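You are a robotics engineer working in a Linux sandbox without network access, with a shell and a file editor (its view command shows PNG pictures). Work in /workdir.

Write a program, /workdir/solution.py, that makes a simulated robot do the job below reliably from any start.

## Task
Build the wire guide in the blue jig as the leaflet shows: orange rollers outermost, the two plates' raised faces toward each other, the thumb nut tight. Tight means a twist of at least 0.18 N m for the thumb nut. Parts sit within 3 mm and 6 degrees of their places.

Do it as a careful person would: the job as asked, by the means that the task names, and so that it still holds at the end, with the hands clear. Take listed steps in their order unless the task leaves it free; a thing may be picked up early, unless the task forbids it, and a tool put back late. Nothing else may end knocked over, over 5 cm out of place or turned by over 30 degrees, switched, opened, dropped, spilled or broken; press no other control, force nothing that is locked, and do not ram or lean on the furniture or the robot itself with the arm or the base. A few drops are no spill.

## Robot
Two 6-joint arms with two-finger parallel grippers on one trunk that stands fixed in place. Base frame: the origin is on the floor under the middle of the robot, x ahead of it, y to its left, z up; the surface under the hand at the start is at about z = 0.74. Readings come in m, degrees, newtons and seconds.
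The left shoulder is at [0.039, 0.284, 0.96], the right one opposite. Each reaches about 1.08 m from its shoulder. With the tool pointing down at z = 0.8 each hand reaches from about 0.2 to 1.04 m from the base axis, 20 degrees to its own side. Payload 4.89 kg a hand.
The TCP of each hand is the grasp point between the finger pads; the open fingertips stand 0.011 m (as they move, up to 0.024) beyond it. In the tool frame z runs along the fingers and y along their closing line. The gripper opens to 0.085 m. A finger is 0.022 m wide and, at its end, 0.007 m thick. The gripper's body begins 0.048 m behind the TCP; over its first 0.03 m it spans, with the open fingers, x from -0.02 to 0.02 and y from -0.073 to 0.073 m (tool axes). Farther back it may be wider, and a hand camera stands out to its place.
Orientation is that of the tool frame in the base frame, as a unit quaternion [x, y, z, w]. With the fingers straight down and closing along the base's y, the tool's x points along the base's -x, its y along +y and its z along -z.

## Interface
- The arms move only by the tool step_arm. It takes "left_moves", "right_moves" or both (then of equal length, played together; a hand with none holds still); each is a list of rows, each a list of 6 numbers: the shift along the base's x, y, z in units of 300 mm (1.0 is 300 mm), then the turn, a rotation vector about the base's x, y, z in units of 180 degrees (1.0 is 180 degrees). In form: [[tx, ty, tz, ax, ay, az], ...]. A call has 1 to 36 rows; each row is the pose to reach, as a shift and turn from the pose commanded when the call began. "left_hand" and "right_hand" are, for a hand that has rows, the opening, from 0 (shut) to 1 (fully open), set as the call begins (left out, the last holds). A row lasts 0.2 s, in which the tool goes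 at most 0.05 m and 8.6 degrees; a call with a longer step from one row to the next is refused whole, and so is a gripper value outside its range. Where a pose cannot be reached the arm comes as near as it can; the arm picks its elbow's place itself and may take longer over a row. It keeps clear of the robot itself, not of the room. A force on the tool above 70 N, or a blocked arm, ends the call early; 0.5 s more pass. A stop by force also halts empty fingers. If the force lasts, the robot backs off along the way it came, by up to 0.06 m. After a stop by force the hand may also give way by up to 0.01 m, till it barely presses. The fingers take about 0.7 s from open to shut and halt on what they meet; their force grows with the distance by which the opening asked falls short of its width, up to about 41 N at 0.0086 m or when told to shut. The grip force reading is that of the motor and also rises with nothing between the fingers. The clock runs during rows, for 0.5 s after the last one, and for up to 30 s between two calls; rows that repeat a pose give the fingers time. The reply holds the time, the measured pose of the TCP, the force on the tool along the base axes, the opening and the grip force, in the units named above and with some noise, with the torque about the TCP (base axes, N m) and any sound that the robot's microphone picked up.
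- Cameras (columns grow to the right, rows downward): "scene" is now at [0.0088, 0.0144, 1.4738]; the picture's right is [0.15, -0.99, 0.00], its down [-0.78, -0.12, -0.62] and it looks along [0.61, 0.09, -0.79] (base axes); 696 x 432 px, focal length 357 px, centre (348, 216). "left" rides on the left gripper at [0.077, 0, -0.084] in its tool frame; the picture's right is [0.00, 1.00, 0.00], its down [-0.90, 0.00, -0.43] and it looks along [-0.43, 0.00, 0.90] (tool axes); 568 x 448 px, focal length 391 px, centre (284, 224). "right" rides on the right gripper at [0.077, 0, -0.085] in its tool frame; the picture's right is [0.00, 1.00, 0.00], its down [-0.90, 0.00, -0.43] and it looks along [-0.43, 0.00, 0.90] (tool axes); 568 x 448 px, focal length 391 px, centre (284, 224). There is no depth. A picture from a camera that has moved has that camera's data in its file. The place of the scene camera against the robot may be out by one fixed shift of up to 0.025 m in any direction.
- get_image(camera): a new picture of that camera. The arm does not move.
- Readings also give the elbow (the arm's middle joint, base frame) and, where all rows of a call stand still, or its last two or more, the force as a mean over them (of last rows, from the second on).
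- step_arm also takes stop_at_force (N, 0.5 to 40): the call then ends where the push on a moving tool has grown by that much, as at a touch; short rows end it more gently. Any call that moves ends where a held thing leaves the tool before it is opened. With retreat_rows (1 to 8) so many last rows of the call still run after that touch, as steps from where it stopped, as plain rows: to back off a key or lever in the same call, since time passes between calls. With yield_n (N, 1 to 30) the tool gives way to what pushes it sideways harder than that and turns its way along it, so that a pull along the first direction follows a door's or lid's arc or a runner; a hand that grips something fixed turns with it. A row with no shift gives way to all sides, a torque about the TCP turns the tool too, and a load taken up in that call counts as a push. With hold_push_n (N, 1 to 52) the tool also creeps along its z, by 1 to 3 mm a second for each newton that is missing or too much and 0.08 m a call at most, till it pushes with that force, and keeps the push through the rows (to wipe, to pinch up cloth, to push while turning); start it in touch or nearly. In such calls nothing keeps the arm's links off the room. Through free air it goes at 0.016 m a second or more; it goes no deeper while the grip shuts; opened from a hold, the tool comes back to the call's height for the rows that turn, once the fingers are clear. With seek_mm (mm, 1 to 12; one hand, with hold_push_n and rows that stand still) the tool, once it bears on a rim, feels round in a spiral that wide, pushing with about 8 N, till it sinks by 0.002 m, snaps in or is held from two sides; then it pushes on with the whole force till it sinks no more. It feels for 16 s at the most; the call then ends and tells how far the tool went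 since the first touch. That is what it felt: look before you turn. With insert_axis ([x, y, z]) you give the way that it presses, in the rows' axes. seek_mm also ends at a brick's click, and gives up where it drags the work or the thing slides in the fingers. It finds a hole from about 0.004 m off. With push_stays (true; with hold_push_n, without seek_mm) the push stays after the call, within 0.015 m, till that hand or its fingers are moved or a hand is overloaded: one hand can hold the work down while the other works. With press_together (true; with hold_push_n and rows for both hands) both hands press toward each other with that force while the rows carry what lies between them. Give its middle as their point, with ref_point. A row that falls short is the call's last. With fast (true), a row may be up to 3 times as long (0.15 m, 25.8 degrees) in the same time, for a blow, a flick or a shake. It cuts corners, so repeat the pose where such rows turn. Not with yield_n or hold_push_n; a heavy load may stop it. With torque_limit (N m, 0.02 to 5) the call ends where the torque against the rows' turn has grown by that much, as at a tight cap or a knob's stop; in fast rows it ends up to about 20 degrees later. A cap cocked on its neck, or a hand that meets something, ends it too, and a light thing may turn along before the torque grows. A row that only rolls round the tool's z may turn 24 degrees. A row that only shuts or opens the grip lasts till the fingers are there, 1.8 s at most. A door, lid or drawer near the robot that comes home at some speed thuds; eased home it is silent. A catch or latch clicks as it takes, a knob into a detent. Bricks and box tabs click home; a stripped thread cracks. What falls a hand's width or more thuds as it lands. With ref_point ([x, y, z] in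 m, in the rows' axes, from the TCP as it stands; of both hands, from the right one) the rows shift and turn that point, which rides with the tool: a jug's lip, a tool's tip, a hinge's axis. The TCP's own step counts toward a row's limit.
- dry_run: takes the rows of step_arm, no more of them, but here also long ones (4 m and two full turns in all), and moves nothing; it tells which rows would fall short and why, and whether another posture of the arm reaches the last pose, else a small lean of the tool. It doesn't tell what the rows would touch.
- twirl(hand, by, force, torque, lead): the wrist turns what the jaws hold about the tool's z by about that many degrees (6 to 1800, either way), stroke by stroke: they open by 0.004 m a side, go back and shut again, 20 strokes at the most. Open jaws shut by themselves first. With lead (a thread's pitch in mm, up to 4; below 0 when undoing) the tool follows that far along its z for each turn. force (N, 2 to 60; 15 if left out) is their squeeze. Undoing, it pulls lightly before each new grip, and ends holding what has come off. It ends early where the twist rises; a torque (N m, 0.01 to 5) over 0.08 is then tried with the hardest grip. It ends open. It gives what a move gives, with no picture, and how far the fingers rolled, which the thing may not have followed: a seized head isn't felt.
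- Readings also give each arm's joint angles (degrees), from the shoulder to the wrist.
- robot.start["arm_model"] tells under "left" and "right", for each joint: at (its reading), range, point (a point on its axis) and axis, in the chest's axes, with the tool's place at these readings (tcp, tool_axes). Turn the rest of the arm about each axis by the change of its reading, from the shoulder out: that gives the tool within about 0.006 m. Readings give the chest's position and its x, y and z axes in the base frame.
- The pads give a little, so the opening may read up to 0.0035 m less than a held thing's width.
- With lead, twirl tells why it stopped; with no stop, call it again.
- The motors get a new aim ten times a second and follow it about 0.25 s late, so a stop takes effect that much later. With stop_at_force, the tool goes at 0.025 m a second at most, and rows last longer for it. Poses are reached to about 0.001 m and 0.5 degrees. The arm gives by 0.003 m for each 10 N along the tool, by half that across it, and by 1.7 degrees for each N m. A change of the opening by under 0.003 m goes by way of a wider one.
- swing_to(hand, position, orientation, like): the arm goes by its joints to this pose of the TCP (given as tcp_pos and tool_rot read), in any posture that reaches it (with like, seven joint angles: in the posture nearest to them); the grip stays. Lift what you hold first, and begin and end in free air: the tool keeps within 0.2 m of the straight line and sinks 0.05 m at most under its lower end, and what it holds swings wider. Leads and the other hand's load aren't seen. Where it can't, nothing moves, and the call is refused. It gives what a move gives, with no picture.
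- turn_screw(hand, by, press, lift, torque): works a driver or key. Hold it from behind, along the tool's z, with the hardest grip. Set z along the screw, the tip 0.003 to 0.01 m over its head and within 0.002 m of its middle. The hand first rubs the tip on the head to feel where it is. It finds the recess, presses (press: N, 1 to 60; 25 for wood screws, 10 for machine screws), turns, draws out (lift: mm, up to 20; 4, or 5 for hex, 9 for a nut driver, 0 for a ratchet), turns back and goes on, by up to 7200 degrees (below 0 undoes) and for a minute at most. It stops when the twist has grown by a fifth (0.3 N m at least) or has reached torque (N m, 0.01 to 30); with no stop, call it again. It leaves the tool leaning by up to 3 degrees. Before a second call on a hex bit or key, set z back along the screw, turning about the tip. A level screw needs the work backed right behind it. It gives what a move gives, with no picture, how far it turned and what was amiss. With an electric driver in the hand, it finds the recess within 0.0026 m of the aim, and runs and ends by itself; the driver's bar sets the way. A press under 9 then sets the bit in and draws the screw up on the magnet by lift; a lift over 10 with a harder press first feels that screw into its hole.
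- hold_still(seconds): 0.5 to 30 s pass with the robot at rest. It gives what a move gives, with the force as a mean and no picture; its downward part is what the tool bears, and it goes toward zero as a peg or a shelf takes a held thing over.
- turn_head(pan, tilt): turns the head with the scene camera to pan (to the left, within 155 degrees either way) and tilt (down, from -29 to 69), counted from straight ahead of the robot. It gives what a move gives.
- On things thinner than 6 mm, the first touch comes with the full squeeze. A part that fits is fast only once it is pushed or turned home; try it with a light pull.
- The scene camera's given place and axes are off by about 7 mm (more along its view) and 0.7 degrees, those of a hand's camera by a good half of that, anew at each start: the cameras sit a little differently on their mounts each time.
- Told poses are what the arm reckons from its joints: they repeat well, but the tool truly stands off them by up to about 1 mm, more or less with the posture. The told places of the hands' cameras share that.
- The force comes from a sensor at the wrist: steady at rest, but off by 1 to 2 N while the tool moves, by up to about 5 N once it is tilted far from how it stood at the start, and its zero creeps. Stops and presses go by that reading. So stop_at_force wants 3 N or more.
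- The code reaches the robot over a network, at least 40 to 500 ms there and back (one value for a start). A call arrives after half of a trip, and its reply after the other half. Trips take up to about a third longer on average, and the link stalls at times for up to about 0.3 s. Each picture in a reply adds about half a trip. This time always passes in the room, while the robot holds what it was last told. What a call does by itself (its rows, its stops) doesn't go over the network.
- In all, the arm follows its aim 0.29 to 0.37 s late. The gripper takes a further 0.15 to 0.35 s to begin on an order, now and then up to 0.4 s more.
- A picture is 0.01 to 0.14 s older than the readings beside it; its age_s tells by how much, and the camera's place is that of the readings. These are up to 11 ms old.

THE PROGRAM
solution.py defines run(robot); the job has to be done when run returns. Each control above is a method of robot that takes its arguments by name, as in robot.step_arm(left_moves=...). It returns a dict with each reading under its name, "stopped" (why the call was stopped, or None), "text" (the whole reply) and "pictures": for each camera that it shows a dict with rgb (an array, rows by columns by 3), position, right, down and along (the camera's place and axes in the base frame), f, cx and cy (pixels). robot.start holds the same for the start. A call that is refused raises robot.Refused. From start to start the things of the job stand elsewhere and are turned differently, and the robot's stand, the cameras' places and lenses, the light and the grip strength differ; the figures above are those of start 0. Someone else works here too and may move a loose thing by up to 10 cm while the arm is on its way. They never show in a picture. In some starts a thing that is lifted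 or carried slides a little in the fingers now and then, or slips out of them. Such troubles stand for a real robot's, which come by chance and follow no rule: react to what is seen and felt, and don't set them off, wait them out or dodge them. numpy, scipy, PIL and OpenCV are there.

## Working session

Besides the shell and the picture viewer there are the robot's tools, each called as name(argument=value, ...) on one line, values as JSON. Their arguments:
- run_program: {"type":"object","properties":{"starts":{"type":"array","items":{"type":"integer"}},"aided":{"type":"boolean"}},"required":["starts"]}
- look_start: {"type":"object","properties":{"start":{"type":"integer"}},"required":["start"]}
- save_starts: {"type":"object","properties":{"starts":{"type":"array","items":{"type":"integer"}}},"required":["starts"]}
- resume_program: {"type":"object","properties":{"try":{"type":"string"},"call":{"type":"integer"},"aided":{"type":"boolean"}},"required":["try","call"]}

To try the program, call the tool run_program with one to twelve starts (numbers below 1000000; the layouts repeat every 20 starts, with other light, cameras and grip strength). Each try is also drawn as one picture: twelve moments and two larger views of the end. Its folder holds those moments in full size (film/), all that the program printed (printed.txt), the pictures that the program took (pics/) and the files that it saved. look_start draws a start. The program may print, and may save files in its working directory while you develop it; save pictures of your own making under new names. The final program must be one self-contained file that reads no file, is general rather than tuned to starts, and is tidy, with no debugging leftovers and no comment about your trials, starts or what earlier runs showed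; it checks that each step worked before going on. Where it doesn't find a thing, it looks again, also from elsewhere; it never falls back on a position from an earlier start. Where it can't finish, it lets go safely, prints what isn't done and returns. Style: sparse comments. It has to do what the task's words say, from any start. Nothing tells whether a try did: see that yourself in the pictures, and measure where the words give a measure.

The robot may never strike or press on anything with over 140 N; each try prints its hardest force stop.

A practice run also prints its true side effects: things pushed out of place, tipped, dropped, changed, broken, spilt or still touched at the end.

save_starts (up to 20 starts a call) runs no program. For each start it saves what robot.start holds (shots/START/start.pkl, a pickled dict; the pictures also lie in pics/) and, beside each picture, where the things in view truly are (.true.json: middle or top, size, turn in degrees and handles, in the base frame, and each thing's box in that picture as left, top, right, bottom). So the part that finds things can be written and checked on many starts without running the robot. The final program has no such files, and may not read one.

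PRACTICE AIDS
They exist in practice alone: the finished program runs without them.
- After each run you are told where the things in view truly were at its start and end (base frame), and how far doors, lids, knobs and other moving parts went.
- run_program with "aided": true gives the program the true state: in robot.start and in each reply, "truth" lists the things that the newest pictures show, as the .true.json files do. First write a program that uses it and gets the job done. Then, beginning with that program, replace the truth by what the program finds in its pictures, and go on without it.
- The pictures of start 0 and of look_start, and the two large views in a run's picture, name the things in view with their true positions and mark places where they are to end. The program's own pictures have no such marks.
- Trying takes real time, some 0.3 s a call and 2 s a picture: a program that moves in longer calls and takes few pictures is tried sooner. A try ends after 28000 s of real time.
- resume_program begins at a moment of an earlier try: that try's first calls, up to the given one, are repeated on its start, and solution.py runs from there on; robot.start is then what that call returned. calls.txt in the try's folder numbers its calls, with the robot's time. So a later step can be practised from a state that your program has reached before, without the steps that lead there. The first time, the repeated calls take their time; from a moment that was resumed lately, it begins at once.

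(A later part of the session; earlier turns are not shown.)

```bash
cd /workdir; cut -c1-200 runs/004_start0/printed.txt | grep -v "grip2\|carried"
```

```text
5.1 cal: pos [659.4 129.5 849.7] yaw 9.9 F [-0.2, -1.0, -0.1] M [0.13, 0.02, 0.01] op 85.3 gf 0.0 stop None []
11.5 cal: pos [660.  129.8 850. ] yaw 79.9 F [0.0, 0.3, 0.7] M [-0.03, 0.01, 0.01] op 85.3 gf 0.1 stop None []
21.4 cal: pos [659.9 130.2 849.9] yaw -100.0 F [0.1, -0.2, 1.1] M [0.03, 0.02, 0.02] op 85.3 gf 0.0 stop None []
26.3 cal: pos [660.1 130.1 850. ] yaw -45.0 F [0.4, -0.5, 0.9] M [0.09, 0.07, -0.01] op 85.3 gf 0.0 stop None []
[-1.8   2.12 -2.52  0.25  0.04  0.08 -0.08 -0.09  0.52  0.    0.   -0.06] 0.9087470449172577 [0.6602115  0.13038119 0.7405184 ] -90.05794831981416
stand [ 0.75247667 -0.14021218  0.74103074] -81.72112698796754 0.9074626865671642
42.5 bolt down: pos [741.5 -61.3 815.2] yaw 8.5 F [0.1, 0.3, 0.6] M [-0.04, 0.02, 0.02] op 19.2 gf 0.1 stop None []
47.7 bolt grip: pos [741.6 -61.3 815.2] yaw 8.1 F [-0.6, -0.3, 0.1] M [0.06, -0.09, 0.01] op 4.3 gf 37.4 stop None []
51.3 bolt lifted: pos [740.9 -60.7 839.9] yaw 8.1 F [0.5, -0.3, 0.0] M [0.06, 0.07, 0.01] op 4.3 gf 37.1 stop None []
57.7 bolt above: pos [660.1 170.4 822.8] yaw 0.0 F [0.3, -0.5, -0.1] M [0.08, 0.06, 0.02] op 4.3 gf 37.5 stop None []
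59.8 bolt in: pos [659.9 170.4 819.1] yaw -0.0 F [0.5, 0.1, 1.5] M [-0.01, 0.03, 0.02] op 4.3 gf 37.2 stop stopped in row 7 (left hand): the force on the tool changed by as much as was asked; the comm
   short by 5.41 side [-0.1  -0.04]
61.6 bolt open: pos [659.9 170.5 819.1] yaw -0.0 F [0.1, 0.2, 0.9] M [-0.03, 0.03, 0.02] op 12.7 gf 0.2 stop None []
plate1 found [ 0.54 -0.17 -0.32] -0.43 0.9448275862068966
78.9 plate1 down: pos [480.9  71.5 767.8] yaw -39.8 F [0.3, 0.0, 1.2] M [0.02, 0.05, 0.04] op 45.1 gf 0.0 stop None []
84.1 plate1 grip: pos [479.9  71.1 768.7] yaw -39.8 F [-0.1, -0.1, 0.5] M [-0.01, -0.03, 0.02] op 31.3 gf 41.1 stop None []
87.6 plate1 lifted: pos [480.7  72.3 793.1] yaw -39.3 F [-0.7, -0.5, -1.4] M [0.06, -0.08, 0.0] op 31.3 gf 40.8 stop None []
94.7 plate1 above: pos [659.2 129.8 846.1] yaw -89.8 F [-0.2, -0.3, -1.0] M [0.04, -0.01, 0.02] op 31.3 gf 40.8 stop None []
105.1 plate1 in: pos [659.6 129.7 784.9] yaw -90.1 F [2.5, -0.1, 3.9] M [0.05, 0.04, -0.11] op 30.8 gf 40.8 stop None []
   short by -0.12 side [ 0.36 -0.71]
107.3 plate1 open: pos [659.6 129.7 784.9] yaw -90.1 F [0.5, -1.0, 1.0] M [0.15, 0.06, 0.02] op 39.7 gf 0.1 stop None []
119.0 pin0 down: pos [ 746.  -100.4  793.2] yaw -39.9 F [0.4, -0.2, 0.9] M [0.04, 0.07, 0.02] op 21.6 gf 0.2 stop None []
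124.3 pin0 grip: pos [ 747.1 -100.3  792.9] yaw -40.2 F [0.0, -0.7, 1.0] M [0.06, 0.03, 0.02] op 7.6 gf 41.1 stop None []
128.0 pin0 lifted: pos [ 746.7 -100.1  817.8] yaw -39.8 F [0.0, -0.8, 0.0] M [0.12, 0.0, -0.01] op 7.6 gf 41.0 stop None []
133.2 pin0 above: pos [660.7 138.4 819.4] yaw -90.1 F [0.0, 0.3, -0.1] M [-0.05, 0.03, 0.02] op 7.6 gf 40.8 stop None []
135.6 pin0 in: pos [660.4 138.  813. ] yaw -90.1 F [0.5, -0.5, -0.1] M [0.07, 0.08, -0.01] op 7.6 gf 40.7 stop stopped in row 9 (left hand): the force on the tool changed by as much as was asked; the 
   short by 8.71 side [-0.28 -0.39]
137.4 pin0 open: pos [660.2 138.9 813.2] yaw -90.1 F [0.4, -0.3, -0.4] M [0.05, 0.05, 0.02] op 15.7 gf 0.0 stop None []
149.1 pin1 down: pos [ 752.8 -140.4  793. ] yaw -40.0 F [0.4, -0.5, 0.3] M [0.08, 0.07, 0.02] op 22.4 gf 0.1 stop None []
154.4 pin1 grip: pos [ 752.4 -139.9  793.1] yaw -40.0 F [0.7, -0.1, 0.5] M [0.04, 0.1, 0.01] op 7.6 gf 41.2 stop None []
157.9 pin1 lifted: pos [ 752.7 -141.2  817.9] yaw -40.0 F [-0.9, -0.9, -0.6] M [0.14, -0.11, 0.02] op 7.6 gf 40.7 stop None []
165.6 pin1 above: pos [660.4 117.5 819.6] yaw -89.8 F [-0.1, -0.5, -0.2] M [0.07, 0.01, 0.01] op 7.6 gf 40.7 stop None []
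169.2 pin1 in: pos [660.4 118.6 805.2] yaw -90.3 F [-1.2, -0.4, 4.3] M [0.08, -0.05, 0.03] op 7.6 gf 40.2 stop None []
   short by 0.61 side [-0.09  0.23]
170.8 pin1 open: pos [660.5 118.6 803. ] yaw -90.3 F [-0.1, -1.1, 0.9] M [0.15, -0.02, 0.02] op 15.7 gf 0.1 stop None []
182.8 pin2 down: pos [ 758.3 -179.8  793.3] yaw -39.9 F [1.1, -0.7, 0.5] M [0.14, 0.17, 0.0] op 22.4 gf 0.0 stop None []
185.8 pin2 grip: pos [ 758.3 -179.7  793.1] yaw -40.5 F [0.3, -0.6, 0.5] M [0.12, 0.03, 0.01] op 7.6 gf 40.3 stop None []
189.2 pin2 lifted: pos [ 758.  -179.9  817.5] yaw -40.2 F [0.4, -0.9, 0.6] M [0.17, 0.08, 0.0] op 7.6 gf 40.9 stop None []
196.9 pin2 above: pos [660.2  96.6 819.3] yaw -90.0 F [0.2, -1.2, 0.4] M [0.21, 0.04, 0.02] op 7.6 gf 40.7 stop None []
200.3 pin2 in: pos [660.5  96.1 804.9] yaw -90.1 F [-1.0, 0.0, 3.7] M [0.1, 0.03, 0.05] op 7.6 gf 40.9 stop None []
   short by 0.31 side [ 0.11 -0.43]
202.0 pin2 open: pos [660.4  95.6 803. ] yaw -90.1 F [-0.4, -1.2, -0.3] M [0.15, -0.04, 0.06] op 15.7 gf 0.1 stop None []
214.3 pin3 down: pos [ 764.1 -219.4  793. ] yaw -40.0 F [0.9, -0.6, 1.2] M [0.14, 0.15, 0.0] op 22.4 gf 0.2 stop None []
217.2 pin3 grip: pos [ 764.  -219.3  793.1] yaw -39.9 F [0.6, -0.8, 0.4] M [0.14, 0.11, 0.0] op 7.6 gf 40.4 stop None []
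220.7 pin3 lifted: pos [ 763.8 -219.5  817.9] yaw -40.0 F [0.4, -0.2, 0.2] M [0.06, 0.07, -0.02] op 7.6 gf 40.8 stop None []
228.6 pin3 above: pos [660.3  76.1 819.1] yaw -90.2 F [0.2, -0.4, 0.1] M [0.07, 0.05, 0.03] op 7.6 gf 40.7 stop None []
232.0 pin3 in: pos [660.1  75.5 805.1] yaw -89.7 F [-0.6, -1.6, 4.2] M [0.13, 0.0, 0.04] op 7.6 gf 40.8 stop None []
   short by 0.51 side [-0.26  0.14]
233.8 pin3 open: pos [660.   75.4 803.1] yaw -89.8 F [0.4, -0.7, 0.7] M [0.13, 0.07, 0.02] op 15.7 gf 0.0 stop None []
roller0 found [ 0.55 -0.17  0.06] 0.0 0.8941798941798942
249.6 roller0 down: pos [ 631.3 -194.3  770.3] yaw -44.7 F [-0.1, -0.4, 0.7] M [0.05, -0.01, 0.02] op 31.6 gf 0.0 stop None []
255.1 roller0 grip: pos [ 631.7 -194.2  770.7] yaw -44.7 F [0.7, -0.7, 0.4] M [0.12, 0.11, 0.02] op 17.5 gf 40.9 stop None []
258.6 roller0 lifted: pos [ 631.4 -194.2  794.8] yaw -45.2 F [0.1, 0.2, -0.5] M [-0.03, 0.02, 0.01] op 17.5 gf 40.5 stop None []
266.7 roller0 above: pos [660.6 138.1 839.8] yaw -89.7 F [-0.1, 0.2, -0.3] M [-0.01, 0.0, 0.01] op 17.5 gf 41.2 stop None []
273.8 roller0 in: pos [660.7 137.8 798.5] yaw -90.3 F [0.4, -0.5, 3.1] M [0.09, 0.06, 0.03] op 17.5 gf 41.2 stop None []
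   short by -0.14 side [ 0.35 -0.34]
275.6 roller0 open: pos [660.4 137.8 797.2] yaw -90.3 F [0.1, -0.2, 0.7] M [0.04, 0.01, 0.01] op 26.5 gf 0.1 stop None []
roller1 found [0.29 0.52 0.03] 0.0 0.9259259259259259
291.9 roller1 down: pos [611.9 243.9 783.8] yaw -135.2 F [-0.1, -0.5, 1.2] M [0.06, 0.05, 0.02] op 31.6 gf 0.1 stop stopped in row 8 (left hand): the force on the tool changed by as much as was asked;
297.4 roller1 grip: pos [614.1 242.7 784.4] yaw -135.6 F [0.2, -0.8, 1.2] M [0.11, 0.03, 0.01] op 19.2 gf 0.0 stop stopped in row 1 (left hand): the force on the tool passed its limit at 70 N (the rea
301.1 roller1 lifted: pos [612.5 243.3 794.8] yaw -135.1 F [0.3, -0.3, 0.3] M [0.05, 0.05, 0.0] op 17.5 gf 40.8 stop None ['stops so far: 2, the hardest at 72 N']
308.0 roller1 above: pos [669.4 118.1 850.8] yaw -89.7 F [0.1, -0.8, -0.2] M [0.12, 0.03, 0.0] op 17.5 gf 41.1 stop None ['stops so far: 2, the hardest at 72 N']
310.0 roller1 in: pos [670.2 117.9 848. ] yaw -89.7 F [-0.4, -0.5, 1.7] M [0.08, -0.04, 0.02] op 17.5 gf 40.7 stop stopped in row 7 (left hand): the force on the tool changed by as much as was asked; 
   short by 38.49 side [ 1.06 -0.33]
312.0 roller1 open: pos [669.2 117.6 847.8] yaw -89.7 F [-0.2, -0.7, 0.3] M [0.1, -0.02, 0.0] op 25.7 gf 0.1 stop None ['stops so far: 2, the hardest at 72 N']
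roller2 found [0.3  0.32 0.13] 0.0 0.8429319371727748
329.1 roller2 down: pos [762.6 130.4 770.3] yaw -44.8 F [-0.6, -0.6, 1.3] M [0.09, -0.09, 0.01] op 32.4 gf 0.0 stop None ['stops so far: 2, the hardest at 72 N']
334.5 roller2 grip: pos [761.7 130.2 770.6] yaw -44.9 F [-0.1, -0.6, 0.7] M [0.09, -0.01, 0.02] op 17.5 gf 40.7 stop None ['stops so far: 2, the hardest at 72 N']
338.1 roller2 lifted: pos [762.9 130.5 795.8] yaw -44.9 F [-0.3, -0.6, -0.7] M [0.08, -0.04, 0.01] op 17.5 gf 40.7 stop None ['stops so far: 2, the hardest at 72 N']
345.3 roller2 above: pos [660.7  95.3 839. ] yaw -89.7 F [-0.4, -0.5, 0.9] M [0.08, -0.06, 0.0] op 17.5 gf 40.7 stop None ['stops so far: 2, the hardest at 72 N']
352.3 roller2 in: pos [660.6  96.9 798.2] yaw -90.1 F [-0.2, -0.5, 2.8] M [0.04, 0.02, 0.01] op 17.5 gf 40.7 stop None ['stops so far: 2, the hardest at 72 N']
   short by -0.07 side [0.24 0.65]
354.1 roller2 open: pos [660.5  96.9 797.5] yaw -90.1 F [0.0, -0.7, 0.7] M [0.1, 0.01, 0.02] op 25.7 gf 0.1 stop None ['stops so far: 2, the hardest at 72 N']
roller3 found [ 0.45 -0.07  0.08] 0.0 0.9153439153439153
372.5 roller3 down: pos [794.7  59.  770. ] yaw -45.0 F [0.4, 0.3, 0.9] M [-0.03, 0.04, 0.02] op 32.1 gf 0.1 stop None ['stops so far: 2, the hardest at 72 N']
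377.9 roller3 grip: pos [794.9  59.  770.5] yaw -45.0 F [-0.3, -0.6, 0.0] M [0.06, -0.04, 0.02] op 17.3 gf 40.7 stop None ['stops so far: 2, the hardest at 72 N']
381.6 roller3 lifted: pos [795.5  59.3 795.3] yaw -44.9 F [0.1, -0.1, -0.2] M [0.03, 0.03, 0.0] op 17.3 gf 40.8 stop None ['stops so far: 2, the hardest at 72 N']
388.7 roller3 above: pos [659.4  76.  839.4] yaw -90.3 F [0.8, 0.0, 0.8] M [0.01, 0.12, 0.01] op 17.3 gf 40.5 stop None ['stops so far: 2, the hardest at 72 N']
395.7 roller3 in: pos [659.8  75.7 798.3] yaw -90.3 F [-1.0, -0.2, 3.6] M [0.08, -0.05, 0.0] op 17.3 gf 40.6 stop None ['stops so far: 2, the hardest at 72 N']
   short by -0.12 side [-0.05 -0.2 ]
397.5 roller3 open: pos [660.1  75.5 797.5] yaw -90.0 F [-0.2, -1.0, 0.8] M [0.14, -0.03, 0.03] op 26.5 gf 0.2 stop None ['stops so far: 2, the hardest at 72 N']
spacer found [ 0.1  -0.24  0.12] 0.0 0.9714285714285714
414.8 spacer down: pos [ 552.2 -173.1  770.6] yaw -45.4 F [0.1, -0.3, 1.3] M [0.04, 0.04, 0.03] op 40.0 gf 0.1 stop None ['stops so far: 2, the hardest at 72 N']
420.0 spacer grip: pos [ 551.4 -173.6  770.7] yaw -45.0 F [0.0, -0.2, 0.5] M [0.0, 0.02, 0.01] op 25.7 gf 40.2 stop None ['stops so far: 2, the hardest at 72 N']
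423.4 spacer lifted: pos [ 551.9 -173.3  794.7] yaw -45.0 F [-0.1, 0.0, 0.3] M [0.02, 0.0, 0.01] op 25.7 gf 40.7 stop None ['stops so far: 2, the hardest at 72 N']
431.7 spacer above: pos [659.8 171.3 847.2] yaw -89.8 F [-0.1, -0.6, 0.0] M [0.08, -0.02, 0.03] op 25.7 gf 40.8 stop None ['stops so far: 2, the hardest at 72 N']
439.8 spacer in: pos [660.  171.  798.7] yaw -89.8 F [-1.0, -0.2, 3.5] M [0.06, -0.03, 0.02] op 25.7 gf 40.6 stop None ['stops so far: 2, the hardest at 72 N']
   short by 0.33 side [ 0.42 -0.23]
441.6 spacer open: pos [659.8 171.1 796.8] yaw -89.8 F [0.0, -0.4, 0.2] M [0.06, 0.02, 0.02] op 34.3 gf 0.0 stop None ['stops so far: 2, the hardest at 72 N']
plate2 found [-0.21  0.66 -0.51] 0.32 0.9863013698630136
459.2 plate2 down: pos [679.8 378.9 764.9] yaw -85.5 F [0.1, -0.7, 0.6] M [0.11, 0.03, 0.03] op 52.4 gf 0.1 stop None ['stops so far: 2, the hardest at 72 N']
464.6 plate2 grip: pos [680.  378.6 765.6] yaw -85.5 F [-0.2, -0.3, 1.1] M [-0.12, 0.07, -0.01] op 38.1 gf 41.0 stop None ['stops so far: 2, the hardest at 72 N']
468.0 plate2 lifted: pos [679.8 378.4 790.3] yaw -86.0 F [0.3, -0.6, -1.7] M [0.09, 0.05, 0.01] op 38.1 gf 41.2 stop None ['stops so far: 2, the hardest at 72 N']
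473.3 plate2 above: pos [660.4 130.6 842.8] yaw -90.3 F [0.3, -0.3, -1.2] M [0.03, 0.05, 0.03] op 38.1 gf 40.3 stop None ['stops so far: 2, the hardest at 72 N']
477.9 plate2 in: pos [660.4 130.8 819.4] yaw -90.3 F [0.6, -1.0, 1.9] M [0.16, 0.1, 0.02] op 38.1 gf 40.8 stop None ['stops so far: 2, the hardest at 72 N']
   short by -0.51 side [-0.09  0.12]
479.5 plate2 open: pos [660.4 130.7 818.2] yaw -90.3 F [0.3, -1.1, 0.5] M [0.15, 0.05, 0.02] op 45.9 gf 0.0 stop None ['stops so far: 2, the hardest at 72 N']
498.8 relay: pos [ 830.4 -184.3  768.9] yaw 99.8 F [-0.6, -0.7, 1.0] M [0.12, -0.08, -0.01] op 25.7 gf 40.9 stop None ['stops so far: 2, the hardest at 72 N']
503.8 relay down: pos [550.8 -50.1 769. ] yaw 60.1 F [-2.3, -1.0, 5.8] M [-0.03, 0.03, 0.04] op 25.7 gf 40.7 stop None ['stops so far: 2, the hardest at 72 N']
nut found [0. 0. 0.] 0.0 0.0
525.1 nut down: pos [549.4 -50.5 767.4] yaw -44.6 F [0.2, -1.4, 0.7] M [0.19, 0.05, 0.0] op 40.5 gf 0.0 stop None ['stops so far: 2, the hardest at 72 N']
530.5 nut grip: pos [550.3 -50.  767.8] yaw -45.0 F [0.6, 0.0, 0.1] M [0.0, 0.1, 0.02] op 0.0 gf 28.3 stop None ['stops so far: 2, the hardest at 72 N']
534.2 nut lifted: pos [550.5 -50.1 793. ] yaw -45.0 F [0.2, -1.0, 0.7] M [0.13, 0.03, -0.01] op 0.0 gf 28.7 stop None ['stops so far: 2, the hardest at 72 N']
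541.7 nut above: pos [659.9 170.9 845.2] yaw -0.5 F [0.0, -0.4, 0.5] M [0.06, 0.03, 0.01] op 0.0 gf 28.3 stop None ['stops so far: 2, the hardest at 72 N']
543.9 nut in: pos [660.8 171.2 839.1] yaw 0.2 F [-0.3, -0.4, 0.5] M [0.04, -0.03, 0.0] op 0.0 gf 28.4 stop None ['stops so far: 2, the hardest at 72 N']
   short by -0.7 side [0.31 0.26]
```

View /workdir/runs/004_start0/film.png

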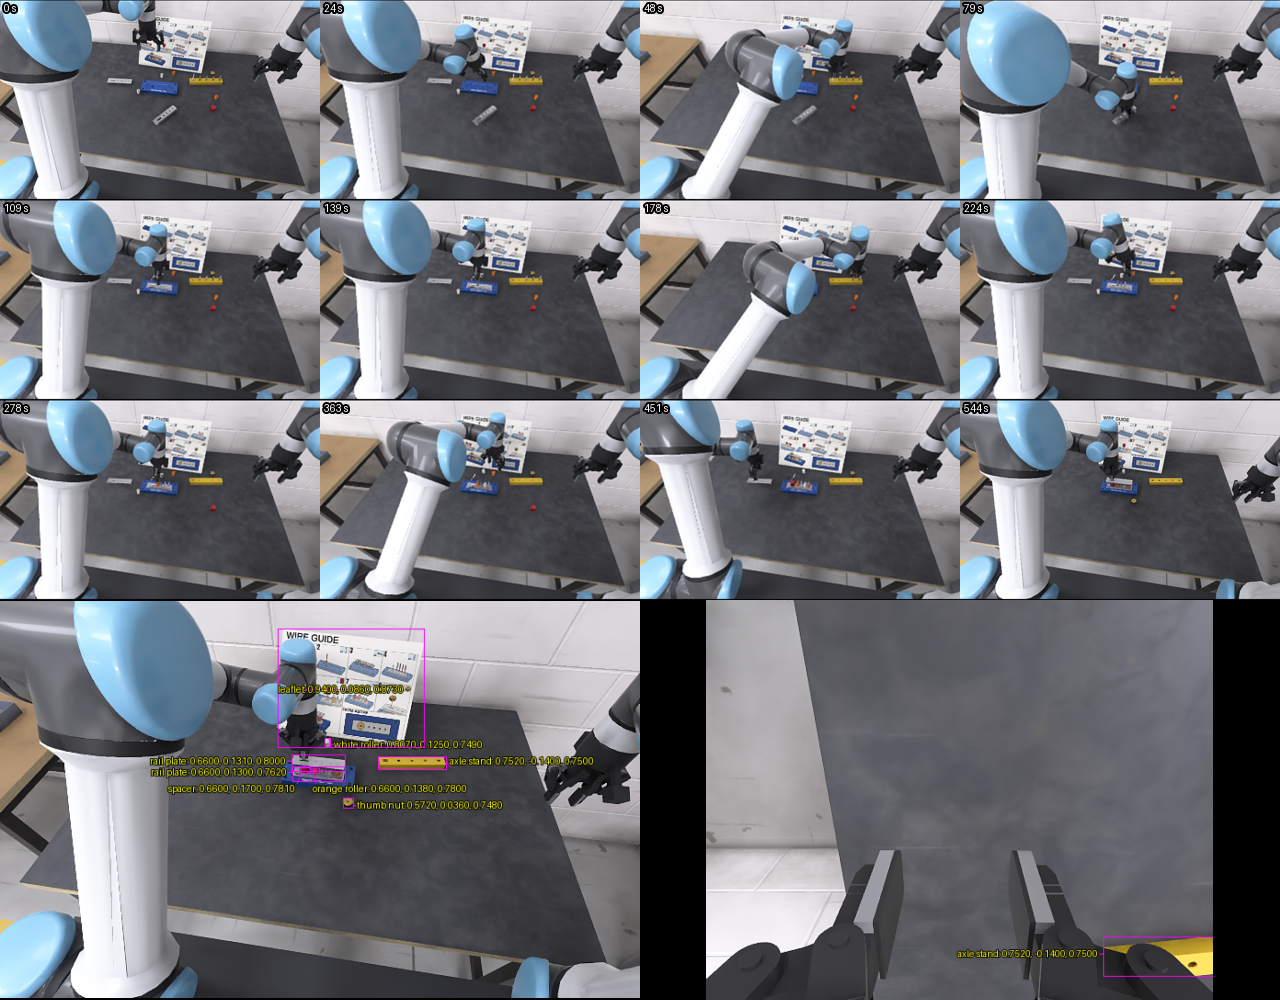

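```bash
cd /workdir; ls; ls dev runs; cat dev/geo.py
```

```text
dev
pics
runs
shots
solution.py
start0
tmp
dev:
base.py
core1.py
dims.py
exp1.py
geo.py
mont.py
rect.py
view.py

runs:
002_start0
003_start0
004_start0
import numpy as np
import cv2
from scipy.spatial.transform import Rotation as Rot

MM = 0.001


def pose(xyz=(0, 0, 0), rot=None):
    T = np.eye(4)
    T[:3, 3] = xyz
    if rot is not None:
        T[:3, :3] = rot
    return T


def turn(axis, degrees):
    return Rot.from_euler(axis, degrees, degrees=True).as_matrix()


def flat(x, y, z, yaw=0.0):
    return pose((x, y, z), turn('z', yaw))


def twist(v):
    """Pose from a shift in mm and a rotation vector in degrees."""
    return pose(np.asarray(v[:3]) * MM, Rot.from_rotvec(np.radians(v[3:])).as_matrix())


def apply(T, P):
    return np.asarray(P) @ T[:3, :3].T + T[:3, 3]


def inv(T):
    return pose(-T[:3, :3].T @ T[:3, 3], T[:3, :3].T)


def yaw_of(T):
    return np.degrees(np.arctan2(T[1, 0], T[0, 0]))


def wrap(degrees):
    return (degrees + 180) % 360 - 180


class Shape:
    """A rectangle (half sides `core`) grown by a radius that varies with z; all in mm."""

    def __init__(self, profile, at=(0, 0), core=(0, 0), cut=False, rims=None):
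        self.z, self.r = np.array(profile, float).T * MM
        self.at, self.core, self.cut = np.array(at) * MM, np.array(core) * MM, cut
        self.rims = range(len(profile)) if rims is None else rims

    def holds(self, P, margin):
        d = np.maximum(np.abs(P[..., :2] - self.at) - self.core, 0)
        z = P[..., 2]
        return ((np.hypot(d[..., 0], d[..., 1]) < np.interp(z, self.z, self.r) + margin)
                & (z > self.z[0] - margin) & (z < self.z[-1] + margin))

    def rim(self, k):
        """Points, tangents and outward normals round the k-th level."""
        r, P, N = self.r[k], [], []
        count = int(np.clip(self.r[k] / (0.6 * MM), 2, 10)) if not self.core.any() else 3
        for q, (sx, sy) in enumerate([(1, 1), (-1, 1), (-1, -1), (1, -1)]):
            a = (q + (np.arange(count) + 0.5) / count) * np.pi / 2
            n = np.c_[np.cos(a), np.sin(a)]
            corner = self.core * (sx, sy)
            P.append(corner + r * n)
            N.append(n)
            side = self.core * (-sy, sx) - corner
            steps = int(round(np.abs(side).sum() / (2.5 * MM)))
            if steps:
                out = np.array([np.cos((q + 1) * np.pi / 2), np.sin((q + 1) * np.pi / 2)])
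                P.append(corner + r * out + side * ((np.arange(steps) + 0.5) / steps)[:, None])
                N.append(np.tile(out, (steps, 1)))
        P, N = np.vstack(P) + self.at, np.vstack(N)
        return np.c_[P, np.full(len(P), self.z[k])], np.c_[-N[:, 1], N[:, 0], np.zeros(len(N))]

    def flanks(self, eye):
        """The outline of the round walls as seen from eye."""
        P = [np.zeros((0, 3))]
        d = eye[:2] - self.at
        for k in range(len(self.z) - 1):
            r, steps = self.r[k], int((self.z[k + 1] - self.z[k]) / (1.2 * MM))
            if self.cut or self.core.any() or r != self.r[k + 1] or steps < 2 or np.hypot(*d) < 1.5 * r:
                continue
            z = np.linspace(self.z[k], self.z[k + 1], steps + 2)[1:-1]
            for sign in (-1, 1):
                a = np.arctan2(d[1], d[0]) + sign * np.arccos(r / np.hypot(*d))
                P.append(np.c_[np.tile(self.at + r * np.array([np.cos(a), np.sin(a)]), (steps, 1)), z])
        P = np.vstack(P)
        return P, np.tile([0.0, 0.0, 1.0], (len(P), 1))


class Model:
    def __init__(self, *shapes):
        self.shapes = shapes
        rims = [s.rim(k) for s in shapes for k in s.rims]
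        self.points = np.vstack([r[0] for r in rims] + [np.zeros((0, 3))])
        self.tangents = np.vstack([r[1] for r in rims] + [np.zeros((0, 3))])

    def holds(self, P, margin=-0.1 * MM):
        inside = np.zeros(P.shape[:-1], bool)
        for s in self.shapes:
            if s.cut:
                inside &= ~s.holds(P, -margin)
            else:
                inside |= s.holds(P, margin)
        return inside

    def edges(self, eye):
        sides = [s.flanks(eye) for s in self.shapes]
        return np.vstack([self.points] + [s[0] for s in sides]), np.vstack([self.tangents] + [s[1] for s in sides])


RAY = np.r_[np.arange(0.3, 4, 0.4), np.arange(4, 30, 1.0), np.arange(30, 90, 2.0)] * MM


def hidden(P, eye, model, T, margin=-0.1 * MM):
    d = eye - P
    d /= np.linalg.norm(d, axis=1, keepdims=True)
    return model.holds(apply(inv(T), P[:, None] + d[:, None] * RAY[:, None]), margin).any(axis=1)
```

```bash
cd /workdir; cat dev/core1.py
```

```text
TABLE = 0.74
HOLES = (-8, 12, 34, 55)
BOLT_AT = -40.4

JIG = Model(Shape([(0, 6), (20, 6)], core=(99, 36)),
            Shape([(16, 0.3), (18, 0.3), (20, 2.3)], core=(74.1, 19.1), cut=True, rims=[2]),
            *[Shape([(20, 4.85), (22.5, 4.85)], at=(x, y)) for x in (-91.9, 91.9) for y in (-30, 30)])
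PLATE = Model(Shape([(0, 2), (4, 2)], core=(72, 17)),
              Shape([(4, 9.4), (12, 9.4)], core=(61.6, 6.2)),
              Shape([(0.0, 3.1), (0.4, 2.75), (9, 2.75), (12, 5.55)], at=(BOLT_AT, 0), core=(10.6, 0), cut=True, rims=[1, 2, 3]),
              *[Shape([(0, 3), (0.4, 2.6), (9.1, 2.6), (12, 5.4)], at=(x, 0), cut=True, rims=[1, 2, 3]) for x in HOLES])
STAND = Model(Shape([(0, 4.4), (20, 4.4)], core=(93.6, 13.6)),
              Shape([(12, 0.3), (19, 0.3), (20, 1.4)], at=(-80, 0), core=(6, 6), cut=True, rims=[2]),
              *[Shape([(4, 4.3), (19, 4.3), (20, 5.35)], at=(x, 0), cut=True, rims=[2]) for x in (-40, 0, 40, 80)])
BOLT = Model(Shape([(0, 0.3), (5, 0.3)], core=(5.7, 5.7)), Shape([(5, 2.45), (62, 2.45), (63, 1.6)], rims=[1]))
PIN = Model(Shape([(0, 1.8), (0.7, 2.4), (9.4, 2.4), (11, 3.95), (39, 3.95), (40.6, 2.4), (49.3, 2.4), (50, 1.8)], rims=[1, 3, 4, 5, 6]))
ROLLER = Model(Shape([(0, 8.5), (0.5, 9), (9.5, 9), (12, 7.4), (14.5, 9), (23.5, 9), (24, 8.5)], rims=[1, 2, 4, 5]),
               Shape([(0, 4.9), (0.9, 4.2), (23.1, 4.2), (24, 4.9)], cut=True))
SPACER = Model(Shape([(0, 12.4), (0.5, 12.9), (25.5, 12.9), (26, 12.4)], rims=[1, 2]),
               Shape([(0, 4), (1.3, 2.8), (24.7, 2.8), (26, 4)], cut=True))
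NUT = Model(Shape([(0, 6), (5, 6)], rims=[]), Shape([(5, 13.2), (15.5, 13.2), (16, 12.5)], rims=[0, 2]),
            Shape([(0, 2.3), (15, 2.3), (16, 3.2)], cut=True, rims=[2]))


def tip_reach(opening):
    return float(np.interp(opening, [0, 0.021, 0.042, 0.064, 0.085], [24, 24, 22.2, 17.8, 11])) * MM


def finger_model(opening):
    half, tip = opening / MM / 2, tip_reach(opening) / MM
    parts = [(tip - 38, tip, 11, half, half + 7.5), (tip - 40, tip - 11, 7, half + 7, half + 13),
             (-70, tip - 37, 19, half + 2, half + 20), (-70, tip - 41, 14, half + 20, max(half + 36, 52))]
    return Model(*[Shape([(z0, 0.01), (z1, 0.01)], at=(0, s * (y0 + y1) / 2), core=(x, (y1 - y0) / 2), rims=[])
                   for z0, z1, x, y0, y1 in parts for s in (-1, 1)])


class View:
    """A picture and the pose T of its camera."""

    def __init__(self, picture, T):
        self.rgb = np.ascontiguousarray(picture['rgb'])
        self.soft = cv2.GaussianBlur(self.rgb.astype(np.float32), (0, 0), 0.7)
        self.T, self.f = T, picture['f']
        self.centre = np.array([picture['cx'], picture['cy']]) - 0.5
        self.tool, self.opening = None, 0.0

    @property
    def eye(self):
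        return self.T[:3, 3]

    def project(self, P):
        Q = apply(inv(self.T), P)
        return self.centre + self.f * Q[..., :2] / np.maximum(Q[..., 2:], 1e-3)

    def on_plane(self, uv, z):
        d = np.concatenate([(np.asarray(uv, float) - self.centre) / self.f, np.ones(np.shape(uv)[:-1] + (1,))], -1)
        d = d @ self.T[:3, :3].T
        return self.eye + d * (z - self.eye[2]) / np.minimum(d[..., 2:], -1e-3)

    def framed(self, uv, border=4):
        return np.all((uv > border) & (uv < np.array(self.rgb.shape[1::-1]) - 1 - border), axis=-1)

    def sample(self, image, uv):
        uv = uv.astype(np.float32)
        return cv2.remap(image, uv[..., 0], uv[..., 1], cv2.INTER_LINEAR, borderMode=cv2.BORDER_REPLICATE)

    def sees(self, P, others=(), margin=2 * MM):
        ok = self.framed(self.project(P))
        if self.tool is not None:
            far = np.linalg.norm(P - self.eye, axis=1, keepdims=True)
            near = self.eye + (P - self.eye) * np.minimum(1, 0.145 / far)
            ok &= ~hidden(near, self.eye, finger_model(self.opening), self.tool, margin)
        for model, T in others:
            ok &= ~hidden(P, self.eye, model, T)
        return ok

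    def visible_edges(self, model, T, others=(), margin=2 * MM):
        P, tangents = model.edges(apply(inv(T), self.eye))
        ok = self.sees(apply(T, P), [(model, T), *others], margin)
        return P[ok], tangents[ok]

    def find_edges(self, P, tangents, reach):
        """For each model point: the picture's normal, the nearest strong edge along it and its strength."""
        uv = self.project(P)
        t = self.project(P + 1e-4 * tangents) - uv
        t /= np.linalg.norm(t, axis=1, keepdims=True) + 1e-9
        n = np.c_[-t[:, 1], t[:, 0]]
        s = np.arange(-reach - 1, reach + 1.01, 0.5)
        line = uv[:, None] + n[:, None] * s[:, None]
        profile = sum(self.sample(self.soft, line + k * t[:, None]) for k in (-1, 0, 1)) / 3
        g = np.linalg.norm(profile[:, 2:] - profile[:, :-2], axis=2)
        left, mid, right, s = g[:, :-2], g[:, 1:-1], g[:, 2:], s[2:-2]
        rank = np.where((mid >= left) & (mid > right), np.sqrt(mid) * np.exp(-0.5 * (s / (0.8 * reach)) ** 2), 0)
        i, k = np.arange(len(P)), rank.argmax(axis=1)
        a, b, c = left[i, k], mid[i, k], right[i, k]
        shift = s[k] + 0.25 * np.clip((c - a) / np.maximum(2 * b - a - c, 1e-6), -1, 1)
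        return n, uv + n * shift[:, None], np.where(rank[i, k] > 0, b, 0)


def solve(views, model, place, spread, reaches, others=(), margin=2 * MM):
    """Finds x so that the model at place(x, view) lies on the edges. Returns x and the share of edges met."""
    spread = np.asarray(spread, float)
    x, free, share = np.zeros(len(spread)), np.flatnonzero(spread), 0.0
    for reach in reaches:
        H, b, met = np.diag(1 / spread[free] ** 2), x[free] / spread[free] ** 2, []
        for view in views:
            T = place(x, view)
            P, tangents = view.visible_edges(model, T, others, margin)
            if len(P) < 8:
                continue
            n, target, strength = view.find_edges(apply(T, P), tangents @ T[:3, :3].T, reach)
            miss = lambda at: ((view.project(apply(place(at, view), P)) - target) * n).sum(axis=1)
            r = miss(x)
            J = np.array([(miss(x + 0.01 * np.eye(len(x))[k]) - r) / 0.01 for k in free]).reshape(len(free), len(r))
            w = np.clip((strength - 4) / 16, 0, 1) / (1 + (r / (0.35 * reach)) ** 2)
            H, b = H + (J * w) @ J.T, b + (J * w) @ r
            met.append((np.abs(r) < 1) & (strength > 6))
        if not met:
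            return x, 0.0
        x[free] -= np.linalg.solve(H, b)
        share = float(np.concatenate(met).mean())
    return x, share


def fit(views, model, T, spread, reaches=(5, 4, 3, 2, 2, 1.5), frame=None, **more):
    """Refines the pose T; spread tells how far it may shift (mm) and turn (degrees) in `frame`."""
    frame = pose(T[:3, 3]) if frame is None else frame
    local = inv(frame) @ T
    x, share = solve(views, model, lambda x, view: frame @ twist(x) @ local, spread, reaches, **more)
    return frame @ twist(x) @ local, share


DOWN = pose(rot=turn('y', 180))


def hand_pose(xyz, yaw, lean=0.0):
    """Fingers down, the camera looking toward yaw; lean tips the fingers that way too."""
    return pose(xyz, turn('z', yaw) @ turn('y', -lean)) @ DOWN


def hand_yaw(T):
    return np.degrees(np.arctan2(-T[0, 1], T[1, 1]))


def camera_pose(picture):
    u, _, vt = np.linalg.svd(np.c_[picture['right'], picture['down'], picture['along']])
    return pose(picture['position'], u @ vt)


class Hand:
    def __init__(self, robot, side):
        self.robot, self.side = robot, side
        self.read(robot.start)
        self.mount = inv(self.T) @ camera_pose(robot.start['pictures'][side])

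    def read(self, reply):
        get = lambda name: reply[f'{self.side}_{name}']
        self.T = pose(get('tcp_pos'), Rot.from_quat(get('tool_rot')).as_matrix())
        self.force, self.opening = np.array(get('contact_force')), get('opening')
        self.reply = reply
        return reply['stopped']

    def play(self, poses, opening=None, **options):
        rows = [[*((T[:3, 3] - self.T[:3, 3]) / 0.3), *(Rot.from_matrix(T[:3, :3] @ self.T[:3, :3].T).as_rotvec() / np.pi)]
                for T in poses]
        if opening is not None:
            options[f'{self.side}_hand'] = float(np.clip(opening / 0.085, 0, 1))
        return self.read(self.robot.step_arm(**{f'{self.side}_moves': np.array(rows).tolist()}, **options))

    def path(self, A, B, step):
        ya, yb = hand_yaw(A), hand_yaw(B)
        Ra = turn('z', -ya) @ A[:3, :3]
        tip = Rot.from_matrix(turn('z', -yb) @ B[:3, :3] @ Ra.T).as_rotvec()
        count = int(max(1, np.ceil(np.linalg.norm(B[:3, 3] - A[:3, 3]) / step),
                        np.ceil(np.hypot(yb - ya, np.degrees(np.linalg.norm(tip))) / 7.5)))
        return [pose(A[:3, 3] + s * (B[:3, 3] - A[:3, 3]),
                     turn('z', ya + s * (yb - ya)) @ Rot.from_rotvec(s * tip).as_matrix() @ Ra)
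                for s in np.arange(1, count + 1) / count]

    def move(self, *goals, step=0.04, opening=None, rest=0, **options):
        poses, at = [], self.T
        for goal in goals:
            poses += self.path(at, goal, step)
            at = goal
        poses += [at] * rest
        size = 36 if np.ptp([hand_yaw(T) for T in [self.T] + poses]) < 160 else 21
        for k in range(0, len(poses), size):
            stopped = self.play(poses[k:k + size], opening, **options)
            if stopped:
                return stopped
            opening = None
        return None

    def settle(self, goal):
        for _ in range(3):
            self.move(goal, rest=1)
            if np.linalg.norm(self.T[:3, 3] - goal[:3, 3]) < 0.2 * MM:
                break

    def grip(self, opening):
        before = self.opening
        self.play([self.T] * 3, opening)

    def look(self):
        view = View(self.robot.get_image(camera=self.side)['pictures'][self.side], self.T @ self.mount)
        view.tool, view.opening = self.T, self.opening
        return view


def raised(T, dz):
    return pose((0, 0, dz)) @ T
```

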